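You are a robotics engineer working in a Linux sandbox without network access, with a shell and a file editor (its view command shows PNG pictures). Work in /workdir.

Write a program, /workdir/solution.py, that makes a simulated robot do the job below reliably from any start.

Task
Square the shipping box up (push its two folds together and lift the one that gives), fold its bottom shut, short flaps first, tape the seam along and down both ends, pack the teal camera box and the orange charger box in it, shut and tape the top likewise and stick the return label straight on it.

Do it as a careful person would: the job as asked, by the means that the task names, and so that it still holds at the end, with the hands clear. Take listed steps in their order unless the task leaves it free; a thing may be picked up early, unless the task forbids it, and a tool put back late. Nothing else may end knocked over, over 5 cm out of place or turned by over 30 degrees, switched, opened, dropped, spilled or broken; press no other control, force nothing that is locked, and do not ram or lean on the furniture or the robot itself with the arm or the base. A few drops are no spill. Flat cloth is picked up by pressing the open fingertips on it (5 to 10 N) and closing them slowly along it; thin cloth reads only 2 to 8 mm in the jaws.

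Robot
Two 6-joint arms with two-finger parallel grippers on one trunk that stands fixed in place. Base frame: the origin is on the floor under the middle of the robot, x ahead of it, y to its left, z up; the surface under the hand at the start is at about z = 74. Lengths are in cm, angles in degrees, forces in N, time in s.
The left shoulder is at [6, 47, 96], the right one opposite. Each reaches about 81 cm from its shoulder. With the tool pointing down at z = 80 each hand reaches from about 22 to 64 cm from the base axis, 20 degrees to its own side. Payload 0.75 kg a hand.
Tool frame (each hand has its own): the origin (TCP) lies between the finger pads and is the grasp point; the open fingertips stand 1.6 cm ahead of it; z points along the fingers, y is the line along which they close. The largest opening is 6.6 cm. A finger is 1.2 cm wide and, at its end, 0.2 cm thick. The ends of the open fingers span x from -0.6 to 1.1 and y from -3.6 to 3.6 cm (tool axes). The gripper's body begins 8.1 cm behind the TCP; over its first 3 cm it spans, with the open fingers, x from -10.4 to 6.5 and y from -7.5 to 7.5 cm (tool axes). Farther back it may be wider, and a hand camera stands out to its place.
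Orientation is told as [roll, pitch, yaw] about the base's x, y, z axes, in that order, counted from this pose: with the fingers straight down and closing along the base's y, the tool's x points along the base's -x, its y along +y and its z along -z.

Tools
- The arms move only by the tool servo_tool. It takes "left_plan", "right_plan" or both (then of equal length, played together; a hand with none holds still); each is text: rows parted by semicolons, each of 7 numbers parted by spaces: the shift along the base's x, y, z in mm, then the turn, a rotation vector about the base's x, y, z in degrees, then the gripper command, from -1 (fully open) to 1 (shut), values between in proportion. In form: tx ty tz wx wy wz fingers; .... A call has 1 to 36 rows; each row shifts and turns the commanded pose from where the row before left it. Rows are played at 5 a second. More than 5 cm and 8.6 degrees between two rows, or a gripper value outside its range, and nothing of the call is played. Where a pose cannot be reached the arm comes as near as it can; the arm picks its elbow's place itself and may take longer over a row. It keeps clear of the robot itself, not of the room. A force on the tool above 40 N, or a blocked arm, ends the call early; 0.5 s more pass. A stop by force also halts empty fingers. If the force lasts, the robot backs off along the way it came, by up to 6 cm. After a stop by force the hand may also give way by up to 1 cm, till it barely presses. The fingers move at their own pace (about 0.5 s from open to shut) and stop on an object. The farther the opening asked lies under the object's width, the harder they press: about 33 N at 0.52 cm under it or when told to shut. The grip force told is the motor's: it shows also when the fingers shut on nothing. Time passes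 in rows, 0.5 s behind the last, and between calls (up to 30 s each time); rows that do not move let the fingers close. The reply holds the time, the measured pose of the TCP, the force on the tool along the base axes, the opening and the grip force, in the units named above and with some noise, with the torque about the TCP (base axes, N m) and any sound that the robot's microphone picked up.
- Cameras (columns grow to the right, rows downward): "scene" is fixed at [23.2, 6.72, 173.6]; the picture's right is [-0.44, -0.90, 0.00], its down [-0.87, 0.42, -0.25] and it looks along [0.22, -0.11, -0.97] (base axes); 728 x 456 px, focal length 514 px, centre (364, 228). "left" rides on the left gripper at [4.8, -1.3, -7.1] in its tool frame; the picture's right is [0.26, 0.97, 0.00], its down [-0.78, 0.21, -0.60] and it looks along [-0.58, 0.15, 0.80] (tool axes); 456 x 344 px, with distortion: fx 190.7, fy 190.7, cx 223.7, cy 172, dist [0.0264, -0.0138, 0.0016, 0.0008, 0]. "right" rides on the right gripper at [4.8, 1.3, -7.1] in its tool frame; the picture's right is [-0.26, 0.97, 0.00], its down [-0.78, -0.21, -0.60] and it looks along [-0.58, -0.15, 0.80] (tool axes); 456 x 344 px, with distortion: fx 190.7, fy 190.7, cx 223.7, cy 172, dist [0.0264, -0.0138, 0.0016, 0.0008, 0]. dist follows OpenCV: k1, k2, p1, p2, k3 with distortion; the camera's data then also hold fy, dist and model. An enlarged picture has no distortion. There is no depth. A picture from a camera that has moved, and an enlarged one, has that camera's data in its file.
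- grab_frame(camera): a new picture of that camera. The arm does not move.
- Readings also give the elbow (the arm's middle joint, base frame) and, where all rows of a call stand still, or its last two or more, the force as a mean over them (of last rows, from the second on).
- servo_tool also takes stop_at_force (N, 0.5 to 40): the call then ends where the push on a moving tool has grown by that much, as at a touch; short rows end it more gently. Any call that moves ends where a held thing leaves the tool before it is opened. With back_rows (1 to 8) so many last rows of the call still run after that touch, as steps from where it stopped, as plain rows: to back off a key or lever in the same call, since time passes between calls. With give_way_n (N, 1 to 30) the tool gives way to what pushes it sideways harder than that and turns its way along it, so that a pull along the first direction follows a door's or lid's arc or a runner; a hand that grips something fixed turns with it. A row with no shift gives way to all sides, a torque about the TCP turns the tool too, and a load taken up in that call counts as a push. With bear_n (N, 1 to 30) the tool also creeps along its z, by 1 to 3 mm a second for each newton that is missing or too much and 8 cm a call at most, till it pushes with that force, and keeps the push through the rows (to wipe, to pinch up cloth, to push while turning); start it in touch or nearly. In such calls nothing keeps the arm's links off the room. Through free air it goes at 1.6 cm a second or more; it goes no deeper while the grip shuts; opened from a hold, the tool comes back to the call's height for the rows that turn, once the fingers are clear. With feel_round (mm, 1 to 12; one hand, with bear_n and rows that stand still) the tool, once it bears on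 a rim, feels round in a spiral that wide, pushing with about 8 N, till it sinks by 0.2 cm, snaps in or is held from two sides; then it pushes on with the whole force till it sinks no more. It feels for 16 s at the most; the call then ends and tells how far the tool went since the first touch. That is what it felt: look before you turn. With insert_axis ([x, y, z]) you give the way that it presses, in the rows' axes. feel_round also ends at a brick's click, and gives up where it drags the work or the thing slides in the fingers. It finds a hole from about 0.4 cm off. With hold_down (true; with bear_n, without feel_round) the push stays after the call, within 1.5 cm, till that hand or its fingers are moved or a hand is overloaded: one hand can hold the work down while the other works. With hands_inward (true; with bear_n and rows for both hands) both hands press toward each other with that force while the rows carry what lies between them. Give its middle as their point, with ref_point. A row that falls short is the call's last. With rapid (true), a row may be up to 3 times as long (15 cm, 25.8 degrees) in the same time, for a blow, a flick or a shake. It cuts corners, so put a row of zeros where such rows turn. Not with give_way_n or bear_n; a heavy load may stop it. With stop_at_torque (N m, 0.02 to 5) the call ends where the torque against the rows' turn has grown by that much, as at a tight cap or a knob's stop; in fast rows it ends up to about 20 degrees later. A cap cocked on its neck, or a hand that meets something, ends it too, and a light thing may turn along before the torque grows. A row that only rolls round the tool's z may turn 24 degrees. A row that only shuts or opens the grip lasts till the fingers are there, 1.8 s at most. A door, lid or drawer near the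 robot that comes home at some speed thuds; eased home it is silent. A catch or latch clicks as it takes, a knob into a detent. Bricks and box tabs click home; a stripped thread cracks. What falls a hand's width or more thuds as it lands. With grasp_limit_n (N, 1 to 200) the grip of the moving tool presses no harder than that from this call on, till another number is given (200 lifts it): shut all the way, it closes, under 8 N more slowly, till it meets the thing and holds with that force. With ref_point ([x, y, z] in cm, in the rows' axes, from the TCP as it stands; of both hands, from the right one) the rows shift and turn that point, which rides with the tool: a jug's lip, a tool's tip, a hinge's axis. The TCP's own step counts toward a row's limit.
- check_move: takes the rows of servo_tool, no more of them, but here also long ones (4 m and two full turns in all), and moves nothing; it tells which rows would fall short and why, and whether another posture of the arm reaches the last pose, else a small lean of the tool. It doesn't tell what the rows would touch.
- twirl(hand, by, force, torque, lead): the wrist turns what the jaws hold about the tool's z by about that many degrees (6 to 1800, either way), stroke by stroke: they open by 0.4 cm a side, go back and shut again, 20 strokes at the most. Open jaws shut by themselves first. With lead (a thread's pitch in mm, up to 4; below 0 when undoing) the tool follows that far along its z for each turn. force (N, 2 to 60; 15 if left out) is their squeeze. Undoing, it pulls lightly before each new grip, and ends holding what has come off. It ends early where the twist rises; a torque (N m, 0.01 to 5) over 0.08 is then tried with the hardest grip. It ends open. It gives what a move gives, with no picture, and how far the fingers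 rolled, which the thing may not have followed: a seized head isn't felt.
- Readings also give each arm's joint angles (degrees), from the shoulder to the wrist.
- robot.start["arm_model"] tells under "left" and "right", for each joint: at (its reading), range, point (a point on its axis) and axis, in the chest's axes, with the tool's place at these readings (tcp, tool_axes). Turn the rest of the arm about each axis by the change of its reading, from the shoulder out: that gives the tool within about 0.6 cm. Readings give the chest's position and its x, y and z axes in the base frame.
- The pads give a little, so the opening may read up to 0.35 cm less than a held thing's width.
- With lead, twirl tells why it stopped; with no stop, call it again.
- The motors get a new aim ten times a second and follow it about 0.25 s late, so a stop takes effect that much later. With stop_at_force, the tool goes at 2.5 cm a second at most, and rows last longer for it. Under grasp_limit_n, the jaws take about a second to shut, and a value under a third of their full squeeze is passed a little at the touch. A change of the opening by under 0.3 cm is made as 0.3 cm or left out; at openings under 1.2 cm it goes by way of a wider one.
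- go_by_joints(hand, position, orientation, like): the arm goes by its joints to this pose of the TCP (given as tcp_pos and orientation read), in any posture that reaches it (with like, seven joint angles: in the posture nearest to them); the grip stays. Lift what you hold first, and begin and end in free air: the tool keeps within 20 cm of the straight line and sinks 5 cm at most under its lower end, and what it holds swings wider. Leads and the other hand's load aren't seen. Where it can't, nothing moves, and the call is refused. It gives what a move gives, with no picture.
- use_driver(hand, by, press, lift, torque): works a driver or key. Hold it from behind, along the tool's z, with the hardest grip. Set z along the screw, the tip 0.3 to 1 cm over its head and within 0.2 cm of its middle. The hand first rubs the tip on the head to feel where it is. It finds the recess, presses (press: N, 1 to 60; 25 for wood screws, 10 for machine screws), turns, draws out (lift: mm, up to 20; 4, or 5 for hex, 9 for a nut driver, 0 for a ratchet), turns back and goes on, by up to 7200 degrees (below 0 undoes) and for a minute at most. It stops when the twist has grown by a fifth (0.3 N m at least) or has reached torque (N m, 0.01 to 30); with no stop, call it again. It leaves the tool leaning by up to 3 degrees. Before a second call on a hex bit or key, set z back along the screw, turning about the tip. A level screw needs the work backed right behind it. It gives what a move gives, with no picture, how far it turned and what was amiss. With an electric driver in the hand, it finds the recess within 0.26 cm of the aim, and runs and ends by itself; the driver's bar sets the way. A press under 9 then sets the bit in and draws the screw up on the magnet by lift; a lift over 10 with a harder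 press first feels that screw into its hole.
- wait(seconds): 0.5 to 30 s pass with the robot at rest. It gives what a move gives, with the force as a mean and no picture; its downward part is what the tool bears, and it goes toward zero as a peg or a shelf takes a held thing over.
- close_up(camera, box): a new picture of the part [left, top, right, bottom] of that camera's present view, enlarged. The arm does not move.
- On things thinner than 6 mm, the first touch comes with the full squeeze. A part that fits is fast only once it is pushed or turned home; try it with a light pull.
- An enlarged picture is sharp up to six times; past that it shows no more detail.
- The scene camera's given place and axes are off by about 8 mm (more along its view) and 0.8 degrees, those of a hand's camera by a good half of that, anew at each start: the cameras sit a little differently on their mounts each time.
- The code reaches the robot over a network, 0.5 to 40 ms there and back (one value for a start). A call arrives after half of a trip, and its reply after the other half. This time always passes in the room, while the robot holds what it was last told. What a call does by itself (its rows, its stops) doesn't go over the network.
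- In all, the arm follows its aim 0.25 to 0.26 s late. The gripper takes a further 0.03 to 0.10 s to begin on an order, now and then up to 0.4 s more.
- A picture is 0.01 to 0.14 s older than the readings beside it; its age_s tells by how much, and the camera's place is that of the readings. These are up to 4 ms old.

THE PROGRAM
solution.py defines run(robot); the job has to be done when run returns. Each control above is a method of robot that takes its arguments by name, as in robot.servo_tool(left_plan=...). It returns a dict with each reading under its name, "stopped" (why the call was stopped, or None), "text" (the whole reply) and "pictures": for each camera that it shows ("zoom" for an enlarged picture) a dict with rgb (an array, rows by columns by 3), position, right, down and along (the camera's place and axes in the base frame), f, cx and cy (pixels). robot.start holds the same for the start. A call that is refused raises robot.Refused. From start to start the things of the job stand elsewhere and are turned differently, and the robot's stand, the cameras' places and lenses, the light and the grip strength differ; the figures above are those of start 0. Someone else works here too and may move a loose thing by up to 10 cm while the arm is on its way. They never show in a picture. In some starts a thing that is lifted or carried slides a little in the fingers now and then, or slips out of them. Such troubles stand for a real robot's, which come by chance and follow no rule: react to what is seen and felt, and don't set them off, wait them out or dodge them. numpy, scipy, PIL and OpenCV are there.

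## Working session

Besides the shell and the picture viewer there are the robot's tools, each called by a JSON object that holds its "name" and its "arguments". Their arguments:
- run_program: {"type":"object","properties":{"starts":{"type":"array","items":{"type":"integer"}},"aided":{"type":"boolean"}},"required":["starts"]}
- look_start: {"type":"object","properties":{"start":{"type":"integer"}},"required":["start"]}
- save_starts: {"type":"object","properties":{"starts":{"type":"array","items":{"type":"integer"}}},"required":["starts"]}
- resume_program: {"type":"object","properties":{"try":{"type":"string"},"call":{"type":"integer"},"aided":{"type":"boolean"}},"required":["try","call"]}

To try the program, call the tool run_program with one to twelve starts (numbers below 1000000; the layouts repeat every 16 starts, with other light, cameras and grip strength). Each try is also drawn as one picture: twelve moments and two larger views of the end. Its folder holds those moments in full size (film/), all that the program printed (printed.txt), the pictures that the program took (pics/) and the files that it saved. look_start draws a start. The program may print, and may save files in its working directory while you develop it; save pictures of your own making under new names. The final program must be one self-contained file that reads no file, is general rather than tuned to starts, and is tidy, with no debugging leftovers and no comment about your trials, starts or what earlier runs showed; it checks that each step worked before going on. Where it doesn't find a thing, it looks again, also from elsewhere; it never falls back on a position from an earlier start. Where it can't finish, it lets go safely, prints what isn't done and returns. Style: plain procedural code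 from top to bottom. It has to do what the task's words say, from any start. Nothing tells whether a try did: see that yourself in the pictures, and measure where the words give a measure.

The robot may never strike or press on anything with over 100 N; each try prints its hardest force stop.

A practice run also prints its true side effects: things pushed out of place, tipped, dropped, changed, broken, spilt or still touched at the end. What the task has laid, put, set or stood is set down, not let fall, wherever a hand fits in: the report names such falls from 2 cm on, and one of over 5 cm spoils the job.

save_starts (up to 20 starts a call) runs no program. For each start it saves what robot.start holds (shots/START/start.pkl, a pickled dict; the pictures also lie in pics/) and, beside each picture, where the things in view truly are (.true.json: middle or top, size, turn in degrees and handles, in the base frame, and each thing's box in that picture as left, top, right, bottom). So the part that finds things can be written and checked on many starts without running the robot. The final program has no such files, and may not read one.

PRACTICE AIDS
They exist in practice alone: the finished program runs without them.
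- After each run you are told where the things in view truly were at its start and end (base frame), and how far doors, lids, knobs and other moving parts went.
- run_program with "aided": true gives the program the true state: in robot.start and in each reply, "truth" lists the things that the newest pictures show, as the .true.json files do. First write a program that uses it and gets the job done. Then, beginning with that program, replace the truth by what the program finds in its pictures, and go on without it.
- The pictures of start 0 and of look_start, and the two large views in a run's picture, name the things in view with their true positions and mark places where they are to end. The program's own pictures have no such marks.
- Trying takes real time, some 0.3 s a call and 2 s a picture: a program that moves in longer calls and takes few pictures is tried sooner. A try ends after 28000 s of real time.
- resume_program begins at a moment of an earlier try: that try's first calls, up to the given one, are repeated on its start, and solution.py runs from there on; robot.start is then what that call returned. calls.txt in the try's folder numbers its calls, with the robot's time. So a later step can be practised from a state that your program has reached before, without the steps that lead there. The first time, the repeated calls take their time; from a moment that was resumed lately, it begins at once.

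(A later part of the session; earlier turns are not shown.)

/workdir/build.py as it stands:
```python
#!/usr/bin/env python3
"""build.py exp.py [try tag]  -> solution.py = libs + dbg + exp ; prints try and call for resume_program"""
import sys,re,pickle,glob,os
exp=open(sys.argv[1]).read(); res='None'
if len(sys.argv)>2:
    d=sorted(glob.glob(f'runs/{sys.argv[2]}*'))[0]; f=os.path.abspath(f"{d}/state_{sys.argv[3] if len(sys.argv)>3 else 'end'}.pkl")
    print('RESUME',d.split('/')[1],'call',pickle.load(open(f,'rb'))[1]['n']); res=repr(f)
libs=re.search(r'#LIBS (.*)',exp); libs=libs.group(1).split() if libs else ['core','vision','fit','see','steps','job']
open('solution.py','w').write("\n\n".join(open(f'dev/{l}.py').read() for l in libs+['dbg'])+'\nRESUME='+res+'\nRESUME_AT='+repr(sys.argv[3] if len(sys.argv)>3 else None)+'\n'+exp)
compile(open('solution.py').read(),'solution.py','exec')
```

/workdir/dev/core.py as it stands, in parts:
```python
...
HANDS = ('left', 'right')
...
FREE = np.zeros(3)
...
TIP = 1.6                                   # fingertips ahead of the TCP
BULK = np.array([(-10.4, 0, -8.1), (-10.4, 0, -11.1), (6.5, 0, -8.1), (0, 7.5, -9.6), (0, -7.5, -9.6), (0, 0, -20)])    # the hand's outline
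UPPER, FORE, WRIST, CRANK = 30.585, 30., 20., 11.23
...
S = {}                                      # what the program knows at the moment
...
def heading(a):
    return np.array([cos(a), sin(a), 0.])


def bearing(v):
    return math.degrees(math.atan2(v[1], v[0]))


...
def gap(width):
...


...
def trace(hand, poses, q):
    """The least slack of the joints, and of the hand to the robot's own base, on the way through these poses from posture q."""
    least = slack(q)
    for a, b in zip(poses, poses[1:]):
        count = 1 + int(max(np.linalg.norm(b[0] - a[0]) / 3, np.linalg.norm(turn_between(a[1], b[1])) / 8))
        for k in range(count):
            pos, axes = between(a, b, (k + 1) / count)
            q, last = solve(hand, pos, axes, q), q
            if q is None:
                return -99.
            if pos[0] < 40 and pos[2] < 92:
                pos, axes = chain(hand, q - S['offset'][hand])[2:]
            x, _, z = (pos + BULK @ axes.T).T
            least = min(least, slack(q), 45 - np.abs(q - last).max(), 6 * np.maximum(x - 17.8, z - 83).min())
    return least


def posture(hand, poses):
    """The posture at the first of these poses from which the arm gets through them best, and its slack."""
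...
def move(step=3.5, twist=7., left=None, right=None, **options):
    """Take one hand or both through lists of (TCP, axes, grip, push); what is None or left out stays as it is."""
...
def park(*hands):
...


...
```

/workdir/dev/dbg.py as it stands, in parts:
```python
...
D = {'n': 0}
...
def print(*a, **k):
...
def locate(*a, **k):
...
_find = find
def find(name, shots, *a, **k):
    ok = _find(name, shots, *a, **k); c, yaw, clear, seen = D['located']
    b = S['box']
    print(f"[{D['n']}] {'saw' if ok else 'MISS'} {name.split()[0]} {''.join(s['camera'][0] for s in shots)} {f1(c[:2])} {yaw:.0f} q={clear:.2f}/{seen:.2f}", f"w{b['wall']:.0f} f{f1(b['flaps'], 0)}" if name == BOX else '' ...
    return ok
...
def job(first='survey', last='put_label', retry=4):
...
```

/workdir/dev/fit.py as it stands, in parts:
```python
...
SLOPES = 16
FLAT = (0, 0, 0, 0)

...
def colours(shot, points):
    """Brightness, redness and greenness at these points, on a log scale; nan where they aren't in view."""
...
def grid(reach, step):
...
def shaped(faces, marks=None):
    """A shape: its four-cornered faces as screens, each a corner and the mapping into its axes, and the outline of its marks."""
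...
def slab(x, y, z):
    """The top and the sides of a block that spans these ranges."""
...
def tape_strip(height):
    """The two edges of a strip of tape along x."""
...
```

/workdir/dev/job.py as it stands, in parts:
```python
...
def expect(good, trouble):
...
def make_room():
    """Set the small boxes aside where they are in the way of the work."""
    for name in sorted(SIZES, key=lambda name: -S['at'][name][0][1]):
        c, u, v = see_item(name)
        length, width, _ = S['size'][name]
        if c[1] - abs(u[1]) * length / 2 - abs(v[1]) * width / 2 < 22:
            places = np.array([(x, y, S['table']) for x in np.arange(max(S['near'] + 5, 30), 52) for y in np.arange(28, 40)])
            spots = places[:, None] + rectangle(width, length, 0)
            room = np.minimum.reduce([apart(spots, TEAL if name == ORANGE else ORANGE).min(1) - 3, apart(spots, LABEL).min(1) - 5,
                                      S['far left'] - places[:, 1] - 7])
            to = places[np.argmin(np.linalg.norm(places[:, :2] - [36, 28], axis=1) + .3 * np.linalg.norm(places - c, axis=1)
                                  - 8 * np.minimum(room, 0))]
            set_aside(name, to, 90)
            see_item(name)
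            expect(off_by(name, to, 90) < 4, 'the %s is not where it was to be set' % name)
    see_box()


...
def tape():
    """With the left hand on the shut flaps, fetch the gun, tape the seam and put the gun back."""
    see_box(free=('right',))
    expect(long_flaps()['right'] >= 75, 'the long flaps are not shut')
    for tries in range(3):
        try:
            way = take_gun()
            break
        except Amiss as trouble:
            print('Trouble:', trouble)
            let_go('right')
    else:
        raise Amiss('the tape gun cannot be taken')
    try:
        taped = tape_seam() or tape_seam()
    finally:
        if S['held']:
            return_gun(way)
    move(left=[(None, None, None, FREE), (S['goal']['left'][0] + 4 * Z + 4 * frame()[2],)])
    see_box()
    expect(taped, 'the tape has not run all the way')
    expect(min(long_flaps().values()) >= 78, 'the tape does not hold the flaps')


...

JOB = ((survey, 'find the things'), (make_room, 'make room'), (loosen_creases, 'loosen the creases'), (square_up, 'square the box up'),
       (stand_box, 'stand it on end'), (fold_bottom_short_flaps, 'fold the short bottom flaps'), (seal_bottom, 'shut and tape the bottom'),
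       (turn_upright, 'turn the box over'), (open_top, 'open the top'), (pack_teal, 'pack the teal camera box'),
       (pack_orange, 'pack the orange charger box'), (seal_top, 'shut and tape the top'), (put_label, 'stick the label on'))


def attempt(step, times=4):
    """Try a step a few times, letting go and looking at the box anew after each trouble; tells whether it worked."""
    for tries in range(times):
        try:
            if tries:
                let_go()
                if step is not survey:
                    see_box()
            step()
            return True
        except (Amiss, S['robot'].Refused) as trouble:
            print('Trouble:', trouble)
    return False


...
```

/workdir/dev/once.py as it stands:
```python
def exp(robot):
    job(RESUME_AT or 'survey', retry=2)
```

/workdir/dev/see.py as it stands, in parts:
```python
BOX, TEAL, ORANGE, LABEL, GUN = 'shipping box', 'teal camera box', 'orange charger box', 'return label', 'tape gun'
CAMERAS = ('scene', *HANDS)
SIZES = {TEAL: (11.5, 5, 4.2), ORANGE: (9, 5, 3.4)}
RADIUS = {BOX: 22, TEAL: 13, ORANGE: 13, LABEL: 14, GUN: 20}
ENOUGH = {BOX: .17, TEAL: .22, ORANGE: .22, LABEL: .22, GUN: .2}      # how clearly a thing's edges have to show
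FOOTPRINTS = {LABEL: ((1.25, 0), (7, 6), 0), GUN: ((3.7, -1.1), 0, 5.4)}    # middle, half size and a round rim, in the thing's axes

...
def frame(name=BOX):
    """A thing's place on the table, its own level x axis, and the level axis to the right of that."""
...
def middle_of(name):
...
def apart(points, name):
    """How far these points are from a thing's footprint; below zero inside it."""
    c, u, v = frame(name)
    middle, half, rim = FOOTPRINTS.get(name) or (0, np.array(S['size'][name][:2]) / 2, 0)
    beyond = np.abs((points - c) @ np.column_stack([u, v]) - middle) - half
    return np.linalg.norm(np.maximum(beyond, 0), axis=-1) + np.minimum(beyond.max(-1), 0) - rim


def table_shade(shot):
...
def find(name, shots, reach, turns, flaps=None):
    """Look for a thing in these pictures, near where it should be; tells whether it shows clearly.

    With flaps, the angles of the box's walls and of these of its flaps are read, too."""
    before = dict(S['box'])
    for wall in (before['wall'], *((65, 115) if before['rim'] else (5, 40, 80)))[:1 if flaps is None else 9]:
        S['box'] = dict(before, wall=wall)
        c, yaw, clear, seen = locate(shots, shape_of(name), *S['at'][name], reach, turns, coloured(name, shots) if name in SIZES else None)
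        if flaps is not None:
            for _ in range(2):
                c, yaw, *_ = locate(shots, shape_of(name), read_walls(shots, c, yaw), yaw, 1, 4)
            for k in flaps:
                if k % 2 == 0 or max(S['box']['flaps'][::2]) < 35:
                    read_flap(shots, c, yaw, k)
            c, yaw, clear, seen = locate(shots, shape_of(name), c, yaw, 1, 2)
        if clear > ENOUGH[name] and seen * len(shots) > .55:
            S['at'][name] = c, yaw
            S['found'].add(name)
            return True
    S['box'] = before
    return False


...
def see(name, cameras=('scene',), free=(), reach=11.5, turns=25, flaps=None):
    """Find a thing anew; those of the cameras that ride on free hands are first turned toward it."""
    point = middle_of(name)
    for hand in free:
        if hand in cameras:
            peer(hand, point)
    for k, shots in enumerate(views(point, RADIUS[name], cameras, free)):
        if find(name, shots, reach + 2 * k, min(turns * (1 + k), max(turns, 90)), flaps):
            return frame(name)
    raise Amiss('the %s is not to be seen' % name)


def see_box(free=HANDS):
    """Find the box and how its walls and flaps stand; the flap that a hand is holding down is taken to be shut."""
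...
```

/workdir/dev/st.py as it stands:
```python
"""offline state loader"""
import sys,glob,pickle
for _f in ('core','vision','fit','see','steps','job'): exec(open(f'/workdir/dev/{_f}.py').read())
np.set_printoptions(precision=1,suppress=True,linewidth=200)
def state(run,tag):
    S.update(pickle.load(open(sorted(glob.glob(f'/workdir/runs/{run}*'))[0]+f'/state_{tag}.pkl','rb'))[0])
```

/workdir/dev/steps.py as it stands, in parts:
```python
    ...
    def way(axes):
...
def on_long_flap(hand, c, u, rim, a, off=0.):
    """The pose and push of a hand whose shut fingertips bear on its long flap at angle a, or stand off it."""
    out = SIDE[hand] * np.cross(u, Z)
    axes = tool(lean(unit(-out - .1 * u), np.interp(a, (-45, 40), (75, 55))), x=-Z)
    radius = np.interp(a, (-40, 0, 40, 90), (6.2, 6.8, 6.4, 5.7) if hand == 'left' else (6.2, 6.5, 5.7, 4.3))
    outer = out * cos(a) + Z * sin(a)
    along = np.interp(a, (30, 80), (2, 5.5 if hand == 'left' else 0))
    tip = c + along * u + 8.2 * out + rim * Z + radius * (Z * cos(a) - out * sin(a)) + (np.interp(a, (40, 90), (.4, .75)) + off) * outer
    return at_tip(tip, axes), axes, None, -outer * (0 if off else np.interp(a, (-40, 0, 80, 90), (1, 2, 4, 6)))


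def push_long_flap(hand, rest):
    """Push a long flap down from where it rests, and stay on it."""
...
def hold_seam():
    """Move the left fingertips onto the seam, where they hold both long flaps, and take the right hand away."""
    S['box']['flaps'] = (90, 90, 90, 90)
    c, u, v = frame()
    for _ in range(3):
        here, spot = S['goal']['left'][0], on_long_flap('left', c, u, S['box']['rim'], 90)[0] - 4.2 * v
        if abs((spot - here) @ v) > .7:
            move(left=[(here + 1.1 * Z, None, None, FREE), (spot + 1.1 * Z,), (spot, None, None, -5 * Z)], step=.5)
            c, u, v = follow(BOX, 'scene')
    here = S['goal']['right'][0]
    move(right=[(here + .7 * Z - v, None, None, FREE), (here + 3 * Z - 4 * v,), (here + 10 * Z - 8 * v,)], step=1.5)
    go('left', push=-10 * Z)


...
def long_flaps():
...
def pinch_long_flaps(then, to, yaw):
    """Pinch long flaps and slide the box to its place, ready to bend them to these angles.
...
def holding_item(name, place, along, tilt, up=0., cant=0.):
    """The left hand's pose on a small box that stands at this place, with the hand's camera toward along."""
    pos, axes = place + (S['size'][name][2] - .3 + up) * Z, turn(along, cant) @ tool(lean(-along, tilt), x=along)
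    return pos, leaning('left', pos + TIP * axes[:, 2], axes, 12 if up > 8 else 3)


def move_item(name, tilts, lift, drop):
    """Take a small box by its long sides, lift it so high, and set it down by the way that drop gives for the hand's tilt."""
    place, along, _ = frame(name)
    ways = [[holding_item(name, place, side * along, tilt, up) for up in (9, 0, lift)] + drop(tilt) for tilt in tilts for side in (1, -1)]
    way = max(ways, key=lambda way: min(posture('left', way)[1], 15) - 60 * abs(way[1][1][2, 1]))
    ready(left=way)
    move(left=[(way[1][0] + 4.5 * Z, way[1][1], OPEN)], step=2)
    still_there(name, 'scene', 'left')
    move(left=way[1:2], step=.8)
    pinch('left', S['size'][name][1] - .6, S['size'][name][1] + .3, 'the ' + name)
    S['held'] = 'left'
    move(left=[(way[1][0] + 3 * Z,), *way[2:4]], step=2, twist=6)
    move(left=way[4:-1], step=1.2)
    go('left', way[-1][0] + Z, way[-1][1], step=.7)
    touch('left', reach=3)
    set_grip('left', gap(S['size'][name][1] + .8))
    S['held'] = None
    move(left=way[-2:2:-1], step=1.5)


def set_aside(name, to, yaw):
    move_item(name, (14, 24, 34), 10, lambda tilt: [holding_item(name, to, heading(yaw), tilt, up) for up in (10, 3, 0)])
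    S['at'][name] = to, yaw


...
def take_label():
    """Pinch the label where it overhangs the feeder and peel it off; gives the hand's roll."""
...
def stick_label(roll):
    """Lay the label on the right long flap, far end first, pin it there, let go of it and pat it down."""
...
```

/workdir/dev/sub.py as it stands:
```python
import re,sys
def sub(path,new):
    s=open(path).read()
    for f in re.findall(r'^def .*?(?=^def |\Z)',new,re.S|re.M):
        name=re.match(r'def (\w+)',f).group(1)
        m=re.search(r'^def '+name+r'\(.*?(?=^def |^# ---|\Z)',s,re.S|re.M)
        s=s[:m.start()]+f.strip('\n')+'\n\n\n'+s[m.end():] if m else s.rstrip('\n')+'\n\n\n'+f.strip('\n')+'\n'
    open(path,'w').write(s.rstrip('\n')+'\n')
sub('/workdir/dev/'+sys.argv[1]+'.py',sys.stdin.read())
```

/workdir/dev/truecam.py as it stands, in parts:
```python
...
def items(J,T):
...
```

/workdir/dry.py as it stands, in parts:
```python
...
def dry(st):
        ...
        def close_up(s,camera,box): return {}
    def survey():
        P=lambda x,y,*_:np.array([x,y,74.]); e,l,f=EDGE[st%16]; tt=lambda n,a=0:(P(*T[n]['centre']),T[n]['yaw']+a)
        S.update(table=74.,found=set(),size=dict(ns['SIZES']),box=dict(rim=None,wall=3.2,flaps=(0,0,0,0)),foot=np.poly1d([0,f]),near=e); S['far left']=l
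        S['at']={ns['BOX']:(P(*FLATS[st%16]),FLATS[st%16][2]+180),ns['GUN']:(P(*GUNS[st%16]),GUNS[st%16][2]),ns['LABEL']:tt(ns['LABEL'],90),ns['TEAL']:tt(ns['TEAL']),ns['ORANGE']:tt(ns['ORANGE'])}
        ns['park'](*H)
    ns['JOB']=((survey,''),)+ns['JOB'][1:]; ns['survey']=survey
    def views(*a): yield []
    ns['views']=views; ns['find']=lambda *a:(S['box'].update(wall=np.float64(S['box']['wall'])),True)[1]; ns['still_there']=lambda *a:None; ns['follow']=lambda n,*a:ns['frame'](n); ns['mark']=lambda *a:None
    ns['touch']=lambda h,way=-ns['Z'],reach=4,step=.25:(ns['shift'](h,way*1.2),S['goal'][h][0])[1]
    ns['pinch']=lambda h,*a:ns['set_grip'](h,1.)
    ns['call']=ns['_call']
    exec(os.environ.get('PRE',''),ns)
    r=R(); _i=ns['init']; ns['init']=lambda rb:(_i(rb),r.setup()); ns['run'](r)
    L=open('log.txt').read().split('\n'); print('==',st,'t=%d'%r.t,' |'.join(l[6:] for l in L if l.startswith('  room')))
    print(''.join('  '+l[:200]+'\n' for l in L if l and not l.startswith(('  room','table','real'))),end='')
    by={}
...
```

```bash
cd /workdir; python3 - <<'E'
def edit(p,*pairs):
    p='dev/'+p+'.py'; s=open(p).read()
    for a,b in pairs:
        assert s.count(a)==1,(s.count(a),a)
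        s=s.replace(a,b)
    open(p,'w').write(s)
edit('core',("(0, 7.5, -9.6), (0, -7.5, -9.6), (0, 0, -20)])    # the hand's outline","(0, 7.5, -11.1), (0, -7.5, -11.1), (0, 0, -20)])    # the hand's outline\nFINGERS = np.array([(x * (.7 + .2 * back), y * (3.6 + .4 * back), TIP - back) for x in (1, -1) for y in (1, -1) for back in range(10)])"),
 ("np.maximum(x - 17.8, z - 83)","np.maximum(x - 18, z - 84.5)"))
edit('see',("FOOTPRINTS = {LABEL: ((1.25, 0), (7, 6), 0), GUN: ((3.7, -1.1), 0, 5.4)}    # middle, half size and a round rim, in the thing's axes",
 "FOOTPRINTS = {LABEL: [((2.9, 0), (5.3, 5.9), 0), (0, (5.7, 3.8), 0)], GUN: [((3.7, -1.1), 0, 5.4)]}    # middle, half size, round rim"),
 ("""    middle, half, rim = FOOTPRINTS.get(name) or (0, np.array(S['size'][name][:2]) / 2, 0)
    beyond = np.abs((points - c) @ np.column_stack([u, v]) - middle) - half
    return np.linalg.norm(np.maximum(beyond, 0), axis=-1) + np.minimum(beyond.max(-1), 0) - rim
""","""    gaps = []
    for middle, half, rim in FOOTPRINTS.get(name) or [(0, np.array(S['size'][name][:2]) / 2, 0)]:
        beyond = np.abs((points - c) @ np.column_stack([u, v]) - middle) - half
        gaps.append(np.linalg.norm(np.maximum(beyond, 0), axis=-1) + np.minimum(beyond.max(-1), 0) - rim)
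    return np.min(gaps, axis=0)
"""),
 ("""            for k in flaps:
                if k % 2 == 0 or max(S['box']['flaps'][::2]) < 35:
""","""            S['taped'] = min(before['flaps'][::2]) > 20 and tape_shows(shots, c, yaw)
            for k in flaps:
                if S['taped']:
                    S['box']['flaps'] = CLOSED
                elif k % 2 == 0 or max(S['box']['flaps'][::2]) < 35:
"""),
 ("def find(name, shots,",'''def tape_shows(shots, c, yaw):
    """Tell whether a strip of tape lies flat along the seam."""
    found = [locate(shots, tape_strip(S['box']['rim'] + up), c, yaw, 1.5, 5) for up in (-.2, .15, .5)]
    return any(clear > .36 and abs((at - c) @ heading(yaw - 90)) < 2 for at, _, clear, _ in found)


def find(name, shots,'''),
 ("if find(name, shots, reach + 2 * k,","if find(name, shots, reach + (8 if name in SIZES else 2) * k,"))
edit('fit',("FLAT = (0, 0, 0, 0)","FLAT, CLOSED = (0, 0, 0, 0), (90, 90, 90, 90)        # the angles of the right, near, left and far flap"))
edit('steps',("    S['box']['flaps'] = (90, 90, 90, 90)\n","    S['box']['flaps'] = CLOSED\n"),
 ("(1, 2, 4, 6)))","(1, 2, 4, 9)))"),
 ("pos, axes = place + (S['size'][name][2] - .3 + up) * Z, turn","pos = place + np.interp(tilt, (24, 44), (0, 2.2)) * along + (S['size'][name][2] - .3 + up) * Z\n    axes = turn"),
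 ("    way = max(ways, key=lambda way: min(posture('left', way)[1], 15) - 60 * abs(way[1][1][2, 1]))\n",
  "    way = max(ways, key=lambda way: min(posture('left', way)[1], 15) - 60 * abs(way[1][1][2, 1]) + 15 * min(leeway(*way[1], name), 1.2))\n"),
 ("def move_item(",'''def leeway(pos, axes, name):
    """How far the open hand stays from the label's feeder, and from the small box that it isn't after."""
    points, other = pos + np.vstack([FINGERS, BULK]) @ axes.T, TEAL if name == ORANGE else ORANGE
    return min(np.maximum(apart(points, thing), points[:, 2] - S['table'] - height).min() for thing, height in ((LABEL, 7.6), (other, 4.2)))


def move_item('''),
 ("S['size'][name][1] - .6, S['size'][name][1] + .3, 'the ' + name)","S['size'][name][2] - .6, S['size'][name][1] + .3, 'the ' + name)"),
 ("move_item(name, (14, 24, 34), 10,","move_item(name, (14, 24, 34, 44), 10,"))
edit('job',("    expect(long_flaps()['right'] >= 75, 'the long flaps are not shut')","    expect(long_flaps()['right'] >= 70, 'the long flaps are not shut')"),
 ("    expect(min(long_flaps().values()) >= 78, 'the tape does not hold the flaps')","    expect(S['taped'], 'no tape shows on the seam')"),
 ("        if c[1] - abs(u[1]) * length / 2 - abs(v[1]) * width / 2 < 22:","        if c[1] - abs(u[1]) * length / 2 - abs(v[1]) * width / 2 < 22 or apart(c, LABEL) < 7:"))
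E
python3 dev/sub.py steps <<'E'
def shut_bottom(to, yaw):
    """Crease the long flaps of the light, empty box, and fold them one after the other while the other hand holds it."""
    angles = long_flaps()
    most = {hand: a for hand, a in dict(right=38, left=-5).items() if angles[hand] < a - 15}
    rest = {hand: .55 * most.get(hand, a) + .45 * a for hand, a in angles.items()}
    at = most and pinch_long_flaps(most, *((to, yaw) if len(most) == 2 else S['at'][BOX]))
    for hand in most:
        move(**{hand: [at(hand, a) for a in np.linspace(angles[hand], most[hand], 7)]}, step=.6, twist=4)
        move(**{hand: [(*at(hand, rest[hand]), None, -5 * Z if hand == 'right' else FREE)]}, step=1.5, twist=5)
    for hand in HANDS if 'right' in most else HANDS[::-1]:
        if hand in most:
            move(**{hand: [(None, None, None, FREE), *[(None, None, gap(4.5))] * 3, at(hand, rest[hand], 7)]}, step=1.5)
        push_long_flap(hand, rest[hand])
    hold_seam()
E
python3 dev/sub.py see <<'E'
def label_waits():
    """Tell whether the white label shows on its dark feeder."""
    c, u, _ = frame(LABEL)
    for shots in views(middle_of(LABEL), RADIUS[LABEL], ('scene',), ()):
        lights = np.concatenate([colours(shot, c + 2 * u + 7.5 * Z + grid(3, .5))[:, 0] - table_shade(shot)[0] for shot in shots])
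        if np.isfinite(lights).sum() > 15:
            return np.nanmedian(lights) > -.4
    return None


def label_on_box():
    """By how many degrees the label is seen to lie askew on the box; None where it doesn't show there."""
    c, u, v = frame()
    middle, sheet = c - 4.2 * v, shaped([], slab((-5.7, 5.7), (-3.8, 3.8), (0, S['box']['rim'] + .2))[:1])
    for shots in views(middle_of(BOX), RADIUS[BOX], CAMERAS, HANDS):
        at, yaw, clear, _ = locate(shots, sheet, middle, bearing(u), 5, 35)
        if clear > ENOUGH[LABEL] + .1:
            return abs(yaw - bearing(u))
    return None
E
python3 dev/sub.py job <<'E'
def put_label():
    see(LABEL, ('scene', 'left'), ('left',))
    if label_waits() is not False:
        roll = take_label()
        expect(not label_waits(), 'the label has not come off')
        stick_label(roll)
    park(*HANDS)
    see_box()
    askew = label_on_box()
    expect(askew is not None, 'the label does not show on the box')
    if askew > 10:
        print('The label lies askew by %.0f degrees.' % askew)
E
cat >> dev/dbg.py <<'E'
def shown(name):
    f = globals()[name]
    def g(*a, **k):
        r = f(*a, **k); print(f"[{D['n']}] {name}", r, D.get('located') and 'q=%.2f' % D['located'][2]); return r
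    globals()[name] = g
shown('label_waits'); shown('label_on_box')
E
sed -i "s/ns\['follow'\]=lambda n,\*a:ns\['frame'\](n);/ns['follow']=lambda n,*a:ns['frame'](n); ns['label_waits']=lambda:None; ns['label_on_box']=lambda:0; S['taped']=True;/" dry.py
python3 build.py dev/once.py; ./d 3 4 8 9 2 13 | sed 's/\[0\] tape True[^g]*grip 30//g'
cat > /tmp/a.py <<'E'
exec(open('/workdir/dev/st.py').read())
state('115_start2','set_aside1'); name=TEAL; place,along,_=frame(name)
for tilt in (14,24,34,44):
  for side in (1,-1):
    w=[holding_item(name,place,side*along,tilt,up) for up in (9,0,10)]+[holding_item(name,np.array([36,28,74.]),heading(90),tilt,up) for up in (10,3,0)]
    print(tilt,(side*along).round(1),round(posture('left',w)[1],1),round(w[1][1][2,1],2),round(leeway(*w[1],name),2))
E
python3 /tmp/a.py
```

```text
14 [ 0.1 -1.   0. ] -30.1 -0.0 -0.38
14 [-0.1  1.  -0. ] 33.6 -0.0 -0.19
24 [ 0.1 -1.   0. ] -52.1 0.0 -0.63
24 [-0.1  1.  -0. ] 19.2 0.0 -0.6
34 [ 0.1 -1.   0. ] -69.1 -0.02 -0.18
34 [-0.1  1.  -0. ] 36.6 0.0 -0.21
44 [ 0.1 -1.   0. ] -59.2 -0.15 0.46
44 [-0.1  1.  -0. ] 35.9 -0.0 0.57Traceback (most recent call last):
  File "/workdir/dry.py", line 89, in <module>
    for a in sys.argv[1:]: dry(int(a))
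                           ~~~^^^^^^^^
  File "/workdir/dry.py", line 76, in dry
    ns['JOB']=((survey,''),)+ns['JOB'][1:]; ns['survey']=survey
                             ~~^^^^^^^
KeyError: 'JOB'
```

```bash
cd /workdir; cat dev/sub.py; grep -n "JOB" dev/job.py; grep -n "^[A-Z_, ]* = " dev/{core,vision,fit,see,steps,job}.py | wc -l;  grep -n "^# ---" dev/{core,vision,fit,see,steps,job}.py
```

```text
import re,sys
def sub(path,new):
    s=open(path).read()
    for f in re.findall(r'^def .*?(?=^def |\Z)',new,re.S|re.M):
        name=re.match(r'def (\w+)',f).group(1)
        m=re.search(r'^def '+name+r'\(.*?(?=^def |^# ---|\Z)',s,re.S|re.M)
        s=s[:m.start()]+f.strip('\n')+'\n\n\n'+s[m.end():] if m else s.rstrip('\n')+'\n\n\n'+f.strip('\n')+'\n'
    open(path,'w').write(s.rstrip('\n')+'\n')
sub('/workdir/dev/'+sys.argv[1]+'.py',sys.stdin.read())
214:    for k, (step, _) in enumerate(JOB):
216:            print('Not done:', '; '.join(what for _, what in JOB[k:]))
37
dev/core.py:33:# ---------------------------------------------------------------- geometry
dev/core.py:86:# ---------------------------------------------------------------- arms
dev/vision.py:6:# ---------------------------------------------------------------- cameras
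dev/vision.py:78:# ---------------------------------------------------------------- calibration
dev/fit.py:6:# ---------------------------------------------------------------- finding things by their edges
dev/fit.py:133:# ---------------------------------------------------------------- the things' shapes
dev/see.py:9:# ---------------------------------------------------------------- where the things are
dev/job.py:4:# ---------------------------------------------------------------- the job
```

```bash
cd /workdir; sed -i "s/(?=^def |^# ---|\\\\Z)',s,re.S|re.M)/(?=^def |^# ---|^[A-Z]|\\\\Z)',s,re.S|re.M)/" dev/sub.py; grep -n "m=re" dev/sub.py; python3 - <<'E'
p='dev/job.py'; s=open(p).read()
s=s.replace("def attempt(","""JOB = ((survey, 'find the things'), (make_room, 'make room'), (loosen_creases, 'loosen the creases'), (square_up, 'square the box up'),
       (stand_box, 'stand it on end'), (fold_bottom_short_flaps, 'fold the short bottom flaps'), (seal_bottom, 'shut and tape the bottom'),
       (turn_upright, 'turn the box over'), (open_top, 'open the top'), (pack_teal, 'pack the teal camera box'),
       (pack_orange, 'pack the orange charger box'), (seal_top, 'shut and tape the top'), (put_label, 'stick the label on'))


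def attempt(""")
open(p,'w').write(s)
E
mkdir -p bak; cat > bk <<'E'
#!/bin/bash
cd /workdir; tar czf bak/$(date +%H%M)_$1.tgz dev/{core,vision,fit,see,steps,job,dbg}.py
E
chmod +x bk; ./bk a; python3 build.py dev/once.py; ./d 3 4 8 9 2 13 | sed 's/\[0\] tape True[^g]*grip 30//g'
```

```text
6:        m=re.search(r'^def '+name+r'\(.*?(?=^def |^# ---|^[A-Z]|\Z)',s,re.S|re.M)

 3 t=1109      slide_flat/ shut_bottom/push_long_flap: L other arm 1.3; shut_bottom: R other arm 0.6 
 4 t=1121      slide_flat/ shut_bottom/push_long_flap: L other arm 1.3; shut_bottom: R other arm 0.6 
 8 t=1193      slide_flat/ slide_flat/ crack_walls: L other arm 1.7; stand_up: right LIMIT5 -5.6; shut_bottom/push_long_flap: L other arm 1.3; shut_bottom: R other arm 0.6; turn_over: L label 0.6 
 9 t=1148      slide_flat/ slide_flat/ push_folds: R gun 0.0; stand_up/ready: R wall -66.7; shut_bottom/push_long_flap: L other arm 1.3; shut_bottom: R other arm 0.6; turn_over: L label 0.2; spread_long_flaps/pinch_long_flaps: L other arm 1.3; spread_long_flaps/pinch_long_flaps: R other arm 1.6; spread_long_flaps: L other arm 2.0; spread_long_flaps: R other arm 2.0; spread_long_flaps: right fast -53.8 
 2 t=1179      slide_flat/ slide_flat/ stand_up: right LIMIT5 -0.8; shut_bottom/push_long_flap: L other arm 1.3; shut_bottom: R other arm 0.6; turn_over: L label 0.5 
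 13 t=1149      slide_flat/drag_flat: left LIMIT1 -4.3; slide_flat/ slide_flat/ shut_bottom/push_long_flap: L other arm 1.2; shut_bottom: R other arm 0.7 
```

```bash
cd /workdir; python3 dev/sub.py steps <<'E'
def shut_bottom(to, yaw):
    """Crease the long flaps of the light, empty box, and fold them one after the other while the other hand holds it."""
    angles = long_flaps()
    most = {hand: a for hand, a in dict(right=38, left=-5).items() if angles[hand] < a - 15}
    rest = {hand: .55 * most.get(hand, a) + .45 * a for hand, a in angles.items()}
    at = most and pinch_long_flaps(most, *((to, yaw) if len(most) == 2 else S['at'][BOX]))
    for hand in most:
        move(**{hand: [at(hand, a) for a in np.linspace(angles[hand], most[hand], 7)]}, step=.6, twist=4)
        move(**{hand: [(*at(hand, min(rest[hand], 5)), None, -5 * Z if hand == 'right' else FREE)]}, step=1.5, twist=5)
    for hand in HANDS if 'right' in most else HANDS[::-1]:
        if hand in most:
            rest[hand] = min(rest[hand], 12)
            move(**{hand: [(None, None, None, FREE), *[(None, None, gap(4.5))] * 3, at(hand, min(rest[hand], 5), 7)]}, step=1.5)
        push_long_flap(hand, rest[hand])
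    hold_seam()
E
python3 build.py dev/once.py; ./d 3 13 | sed 's/\[0\] tape True[^g]*grip 30//g'; V=1 python3 dry.py 8 9 2 | grep -v tape | cut -c1-900
```

```text
 3 t=1108      slide_flat/  
 13 t=1149      slide_flat/drag_flat: left LIMIT1 -4.3; slide_flat/ slide_flat/ push_folds: L table 0.2 
turn_over:1539 L [-8.6 19.3  7.7] 0.6
turn_over:1539 L [-8.7 18.2  7.7] 0.6
== 8 t=1193  39.5 -11.5 96 | 37.0 -9.5 108 | 39.0 -13.0 98 | 38.0 -6.0 90 | 42.0 -6.0 160 | 42.0 -6.0 160 | 42.0 -11.0 174 | 37.5 -7.0 174 | 35.0 1.0 180 | 44.0 -11.5 174
   slide_flat/drag_flat:1870: L table -0.6; slide_flat/let_go:1875: L table -0.9; crack_walls:1106: L other arm 1.7; crack_walls:1107: L other arm 1.7; crack_walls:1109: L other arm 1.8; push_folds:1155: L table 0.4; push_folds:1161: L table 0.2; stand_up:1184: right LIMIT5 -5.6; stand_up:1185: right LIMIT5 -5.6; stand_up:1186: right LIMIT5 -0.4; fold_short_flaps:1258: R other arm 2.0; turn_over:1539: L label 0.6
turn_over:1533 L [ 0.4 25.2  7.2] 0.7
turn_over:1539 L [-7.7 22.7  5. ] 0.4
turn_over:1539 L [-7.7 22.9  6. ] 0.3
turn_over:1539 L [-7.6 22.9  6.9] 0.2
turn_over:1539 L [-7.6 23.   7.9] 0.5
== 9 t=1148  39.5 -11.5 90 | 42.0 -8.0 90 | 39.5 -11.5 90 | 39.0 -6.0 90 | 41.5 -6.0 160 | 41.5 -6.0 160 | 42.0 -11.0 174 | 36.5 -11.5 174 | 36.0 0.0 180 | 42.0 -11.5 174
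   slide_flat/drag_flat:1870: L table -0.6; slide_flat/let_go:1875: L table -1.0; push_folds:1150: R gun 0.0; push_folds:1153: R gun 0.8; push_folds:1155: L table 0.3; push_folds:1161: L table 0.2; stand_up/ready:1182: R wall -66.7; turn_over:1533: L label 0.7; turn_over:1539: L label 0.2; spread_long_flaps/pinch_long_flaps:1357: L other arm 1.3; spread_long_flaps/pinch_long_flaps:1357: R other arm 1.6; spread_long_flaps:1358: L other arm 2.0; spread_long_flaps:1358: R other arm 2.0; spread_long_flaps:1358: right fast -53.8
turn_over:1539 L [-7.7 22.7  5.2] 0.7
turn_over:1539 L [-7.7 22.8  6.2] 0.6
turn_over:1539 L [-7.7 22.9  7.2] 0.5
turn_over:1539 L [-7.7 23.1  8.2] 0.8
== 2 t=1179  40.0 -12.0 96 | 41.5 -8.0 96 | 40.0 -12.0 96 | 39.0 -6.0 90 | 42.0 -6.0 160 | 42.0 -6.0 160 | 42.0 -11.0 174 | 40.5 -13.5 174 | 39.8 -1.5 180 | 44.0 -11.5 174
   slide_flat/drag_flat:1870: L table -0.6; slide_flat/let_go:1875: L table -1.0; push_folds:1155: L table 0.4; push_folds:1161: L table 0.2; stand_up:1184: right LIMIT5 -0.8; stand_up:1185: right LIMIT5 -0.8; fold_short_flaps:1258: R other arm 2.0; turn_over:1539: L label 0.5
```

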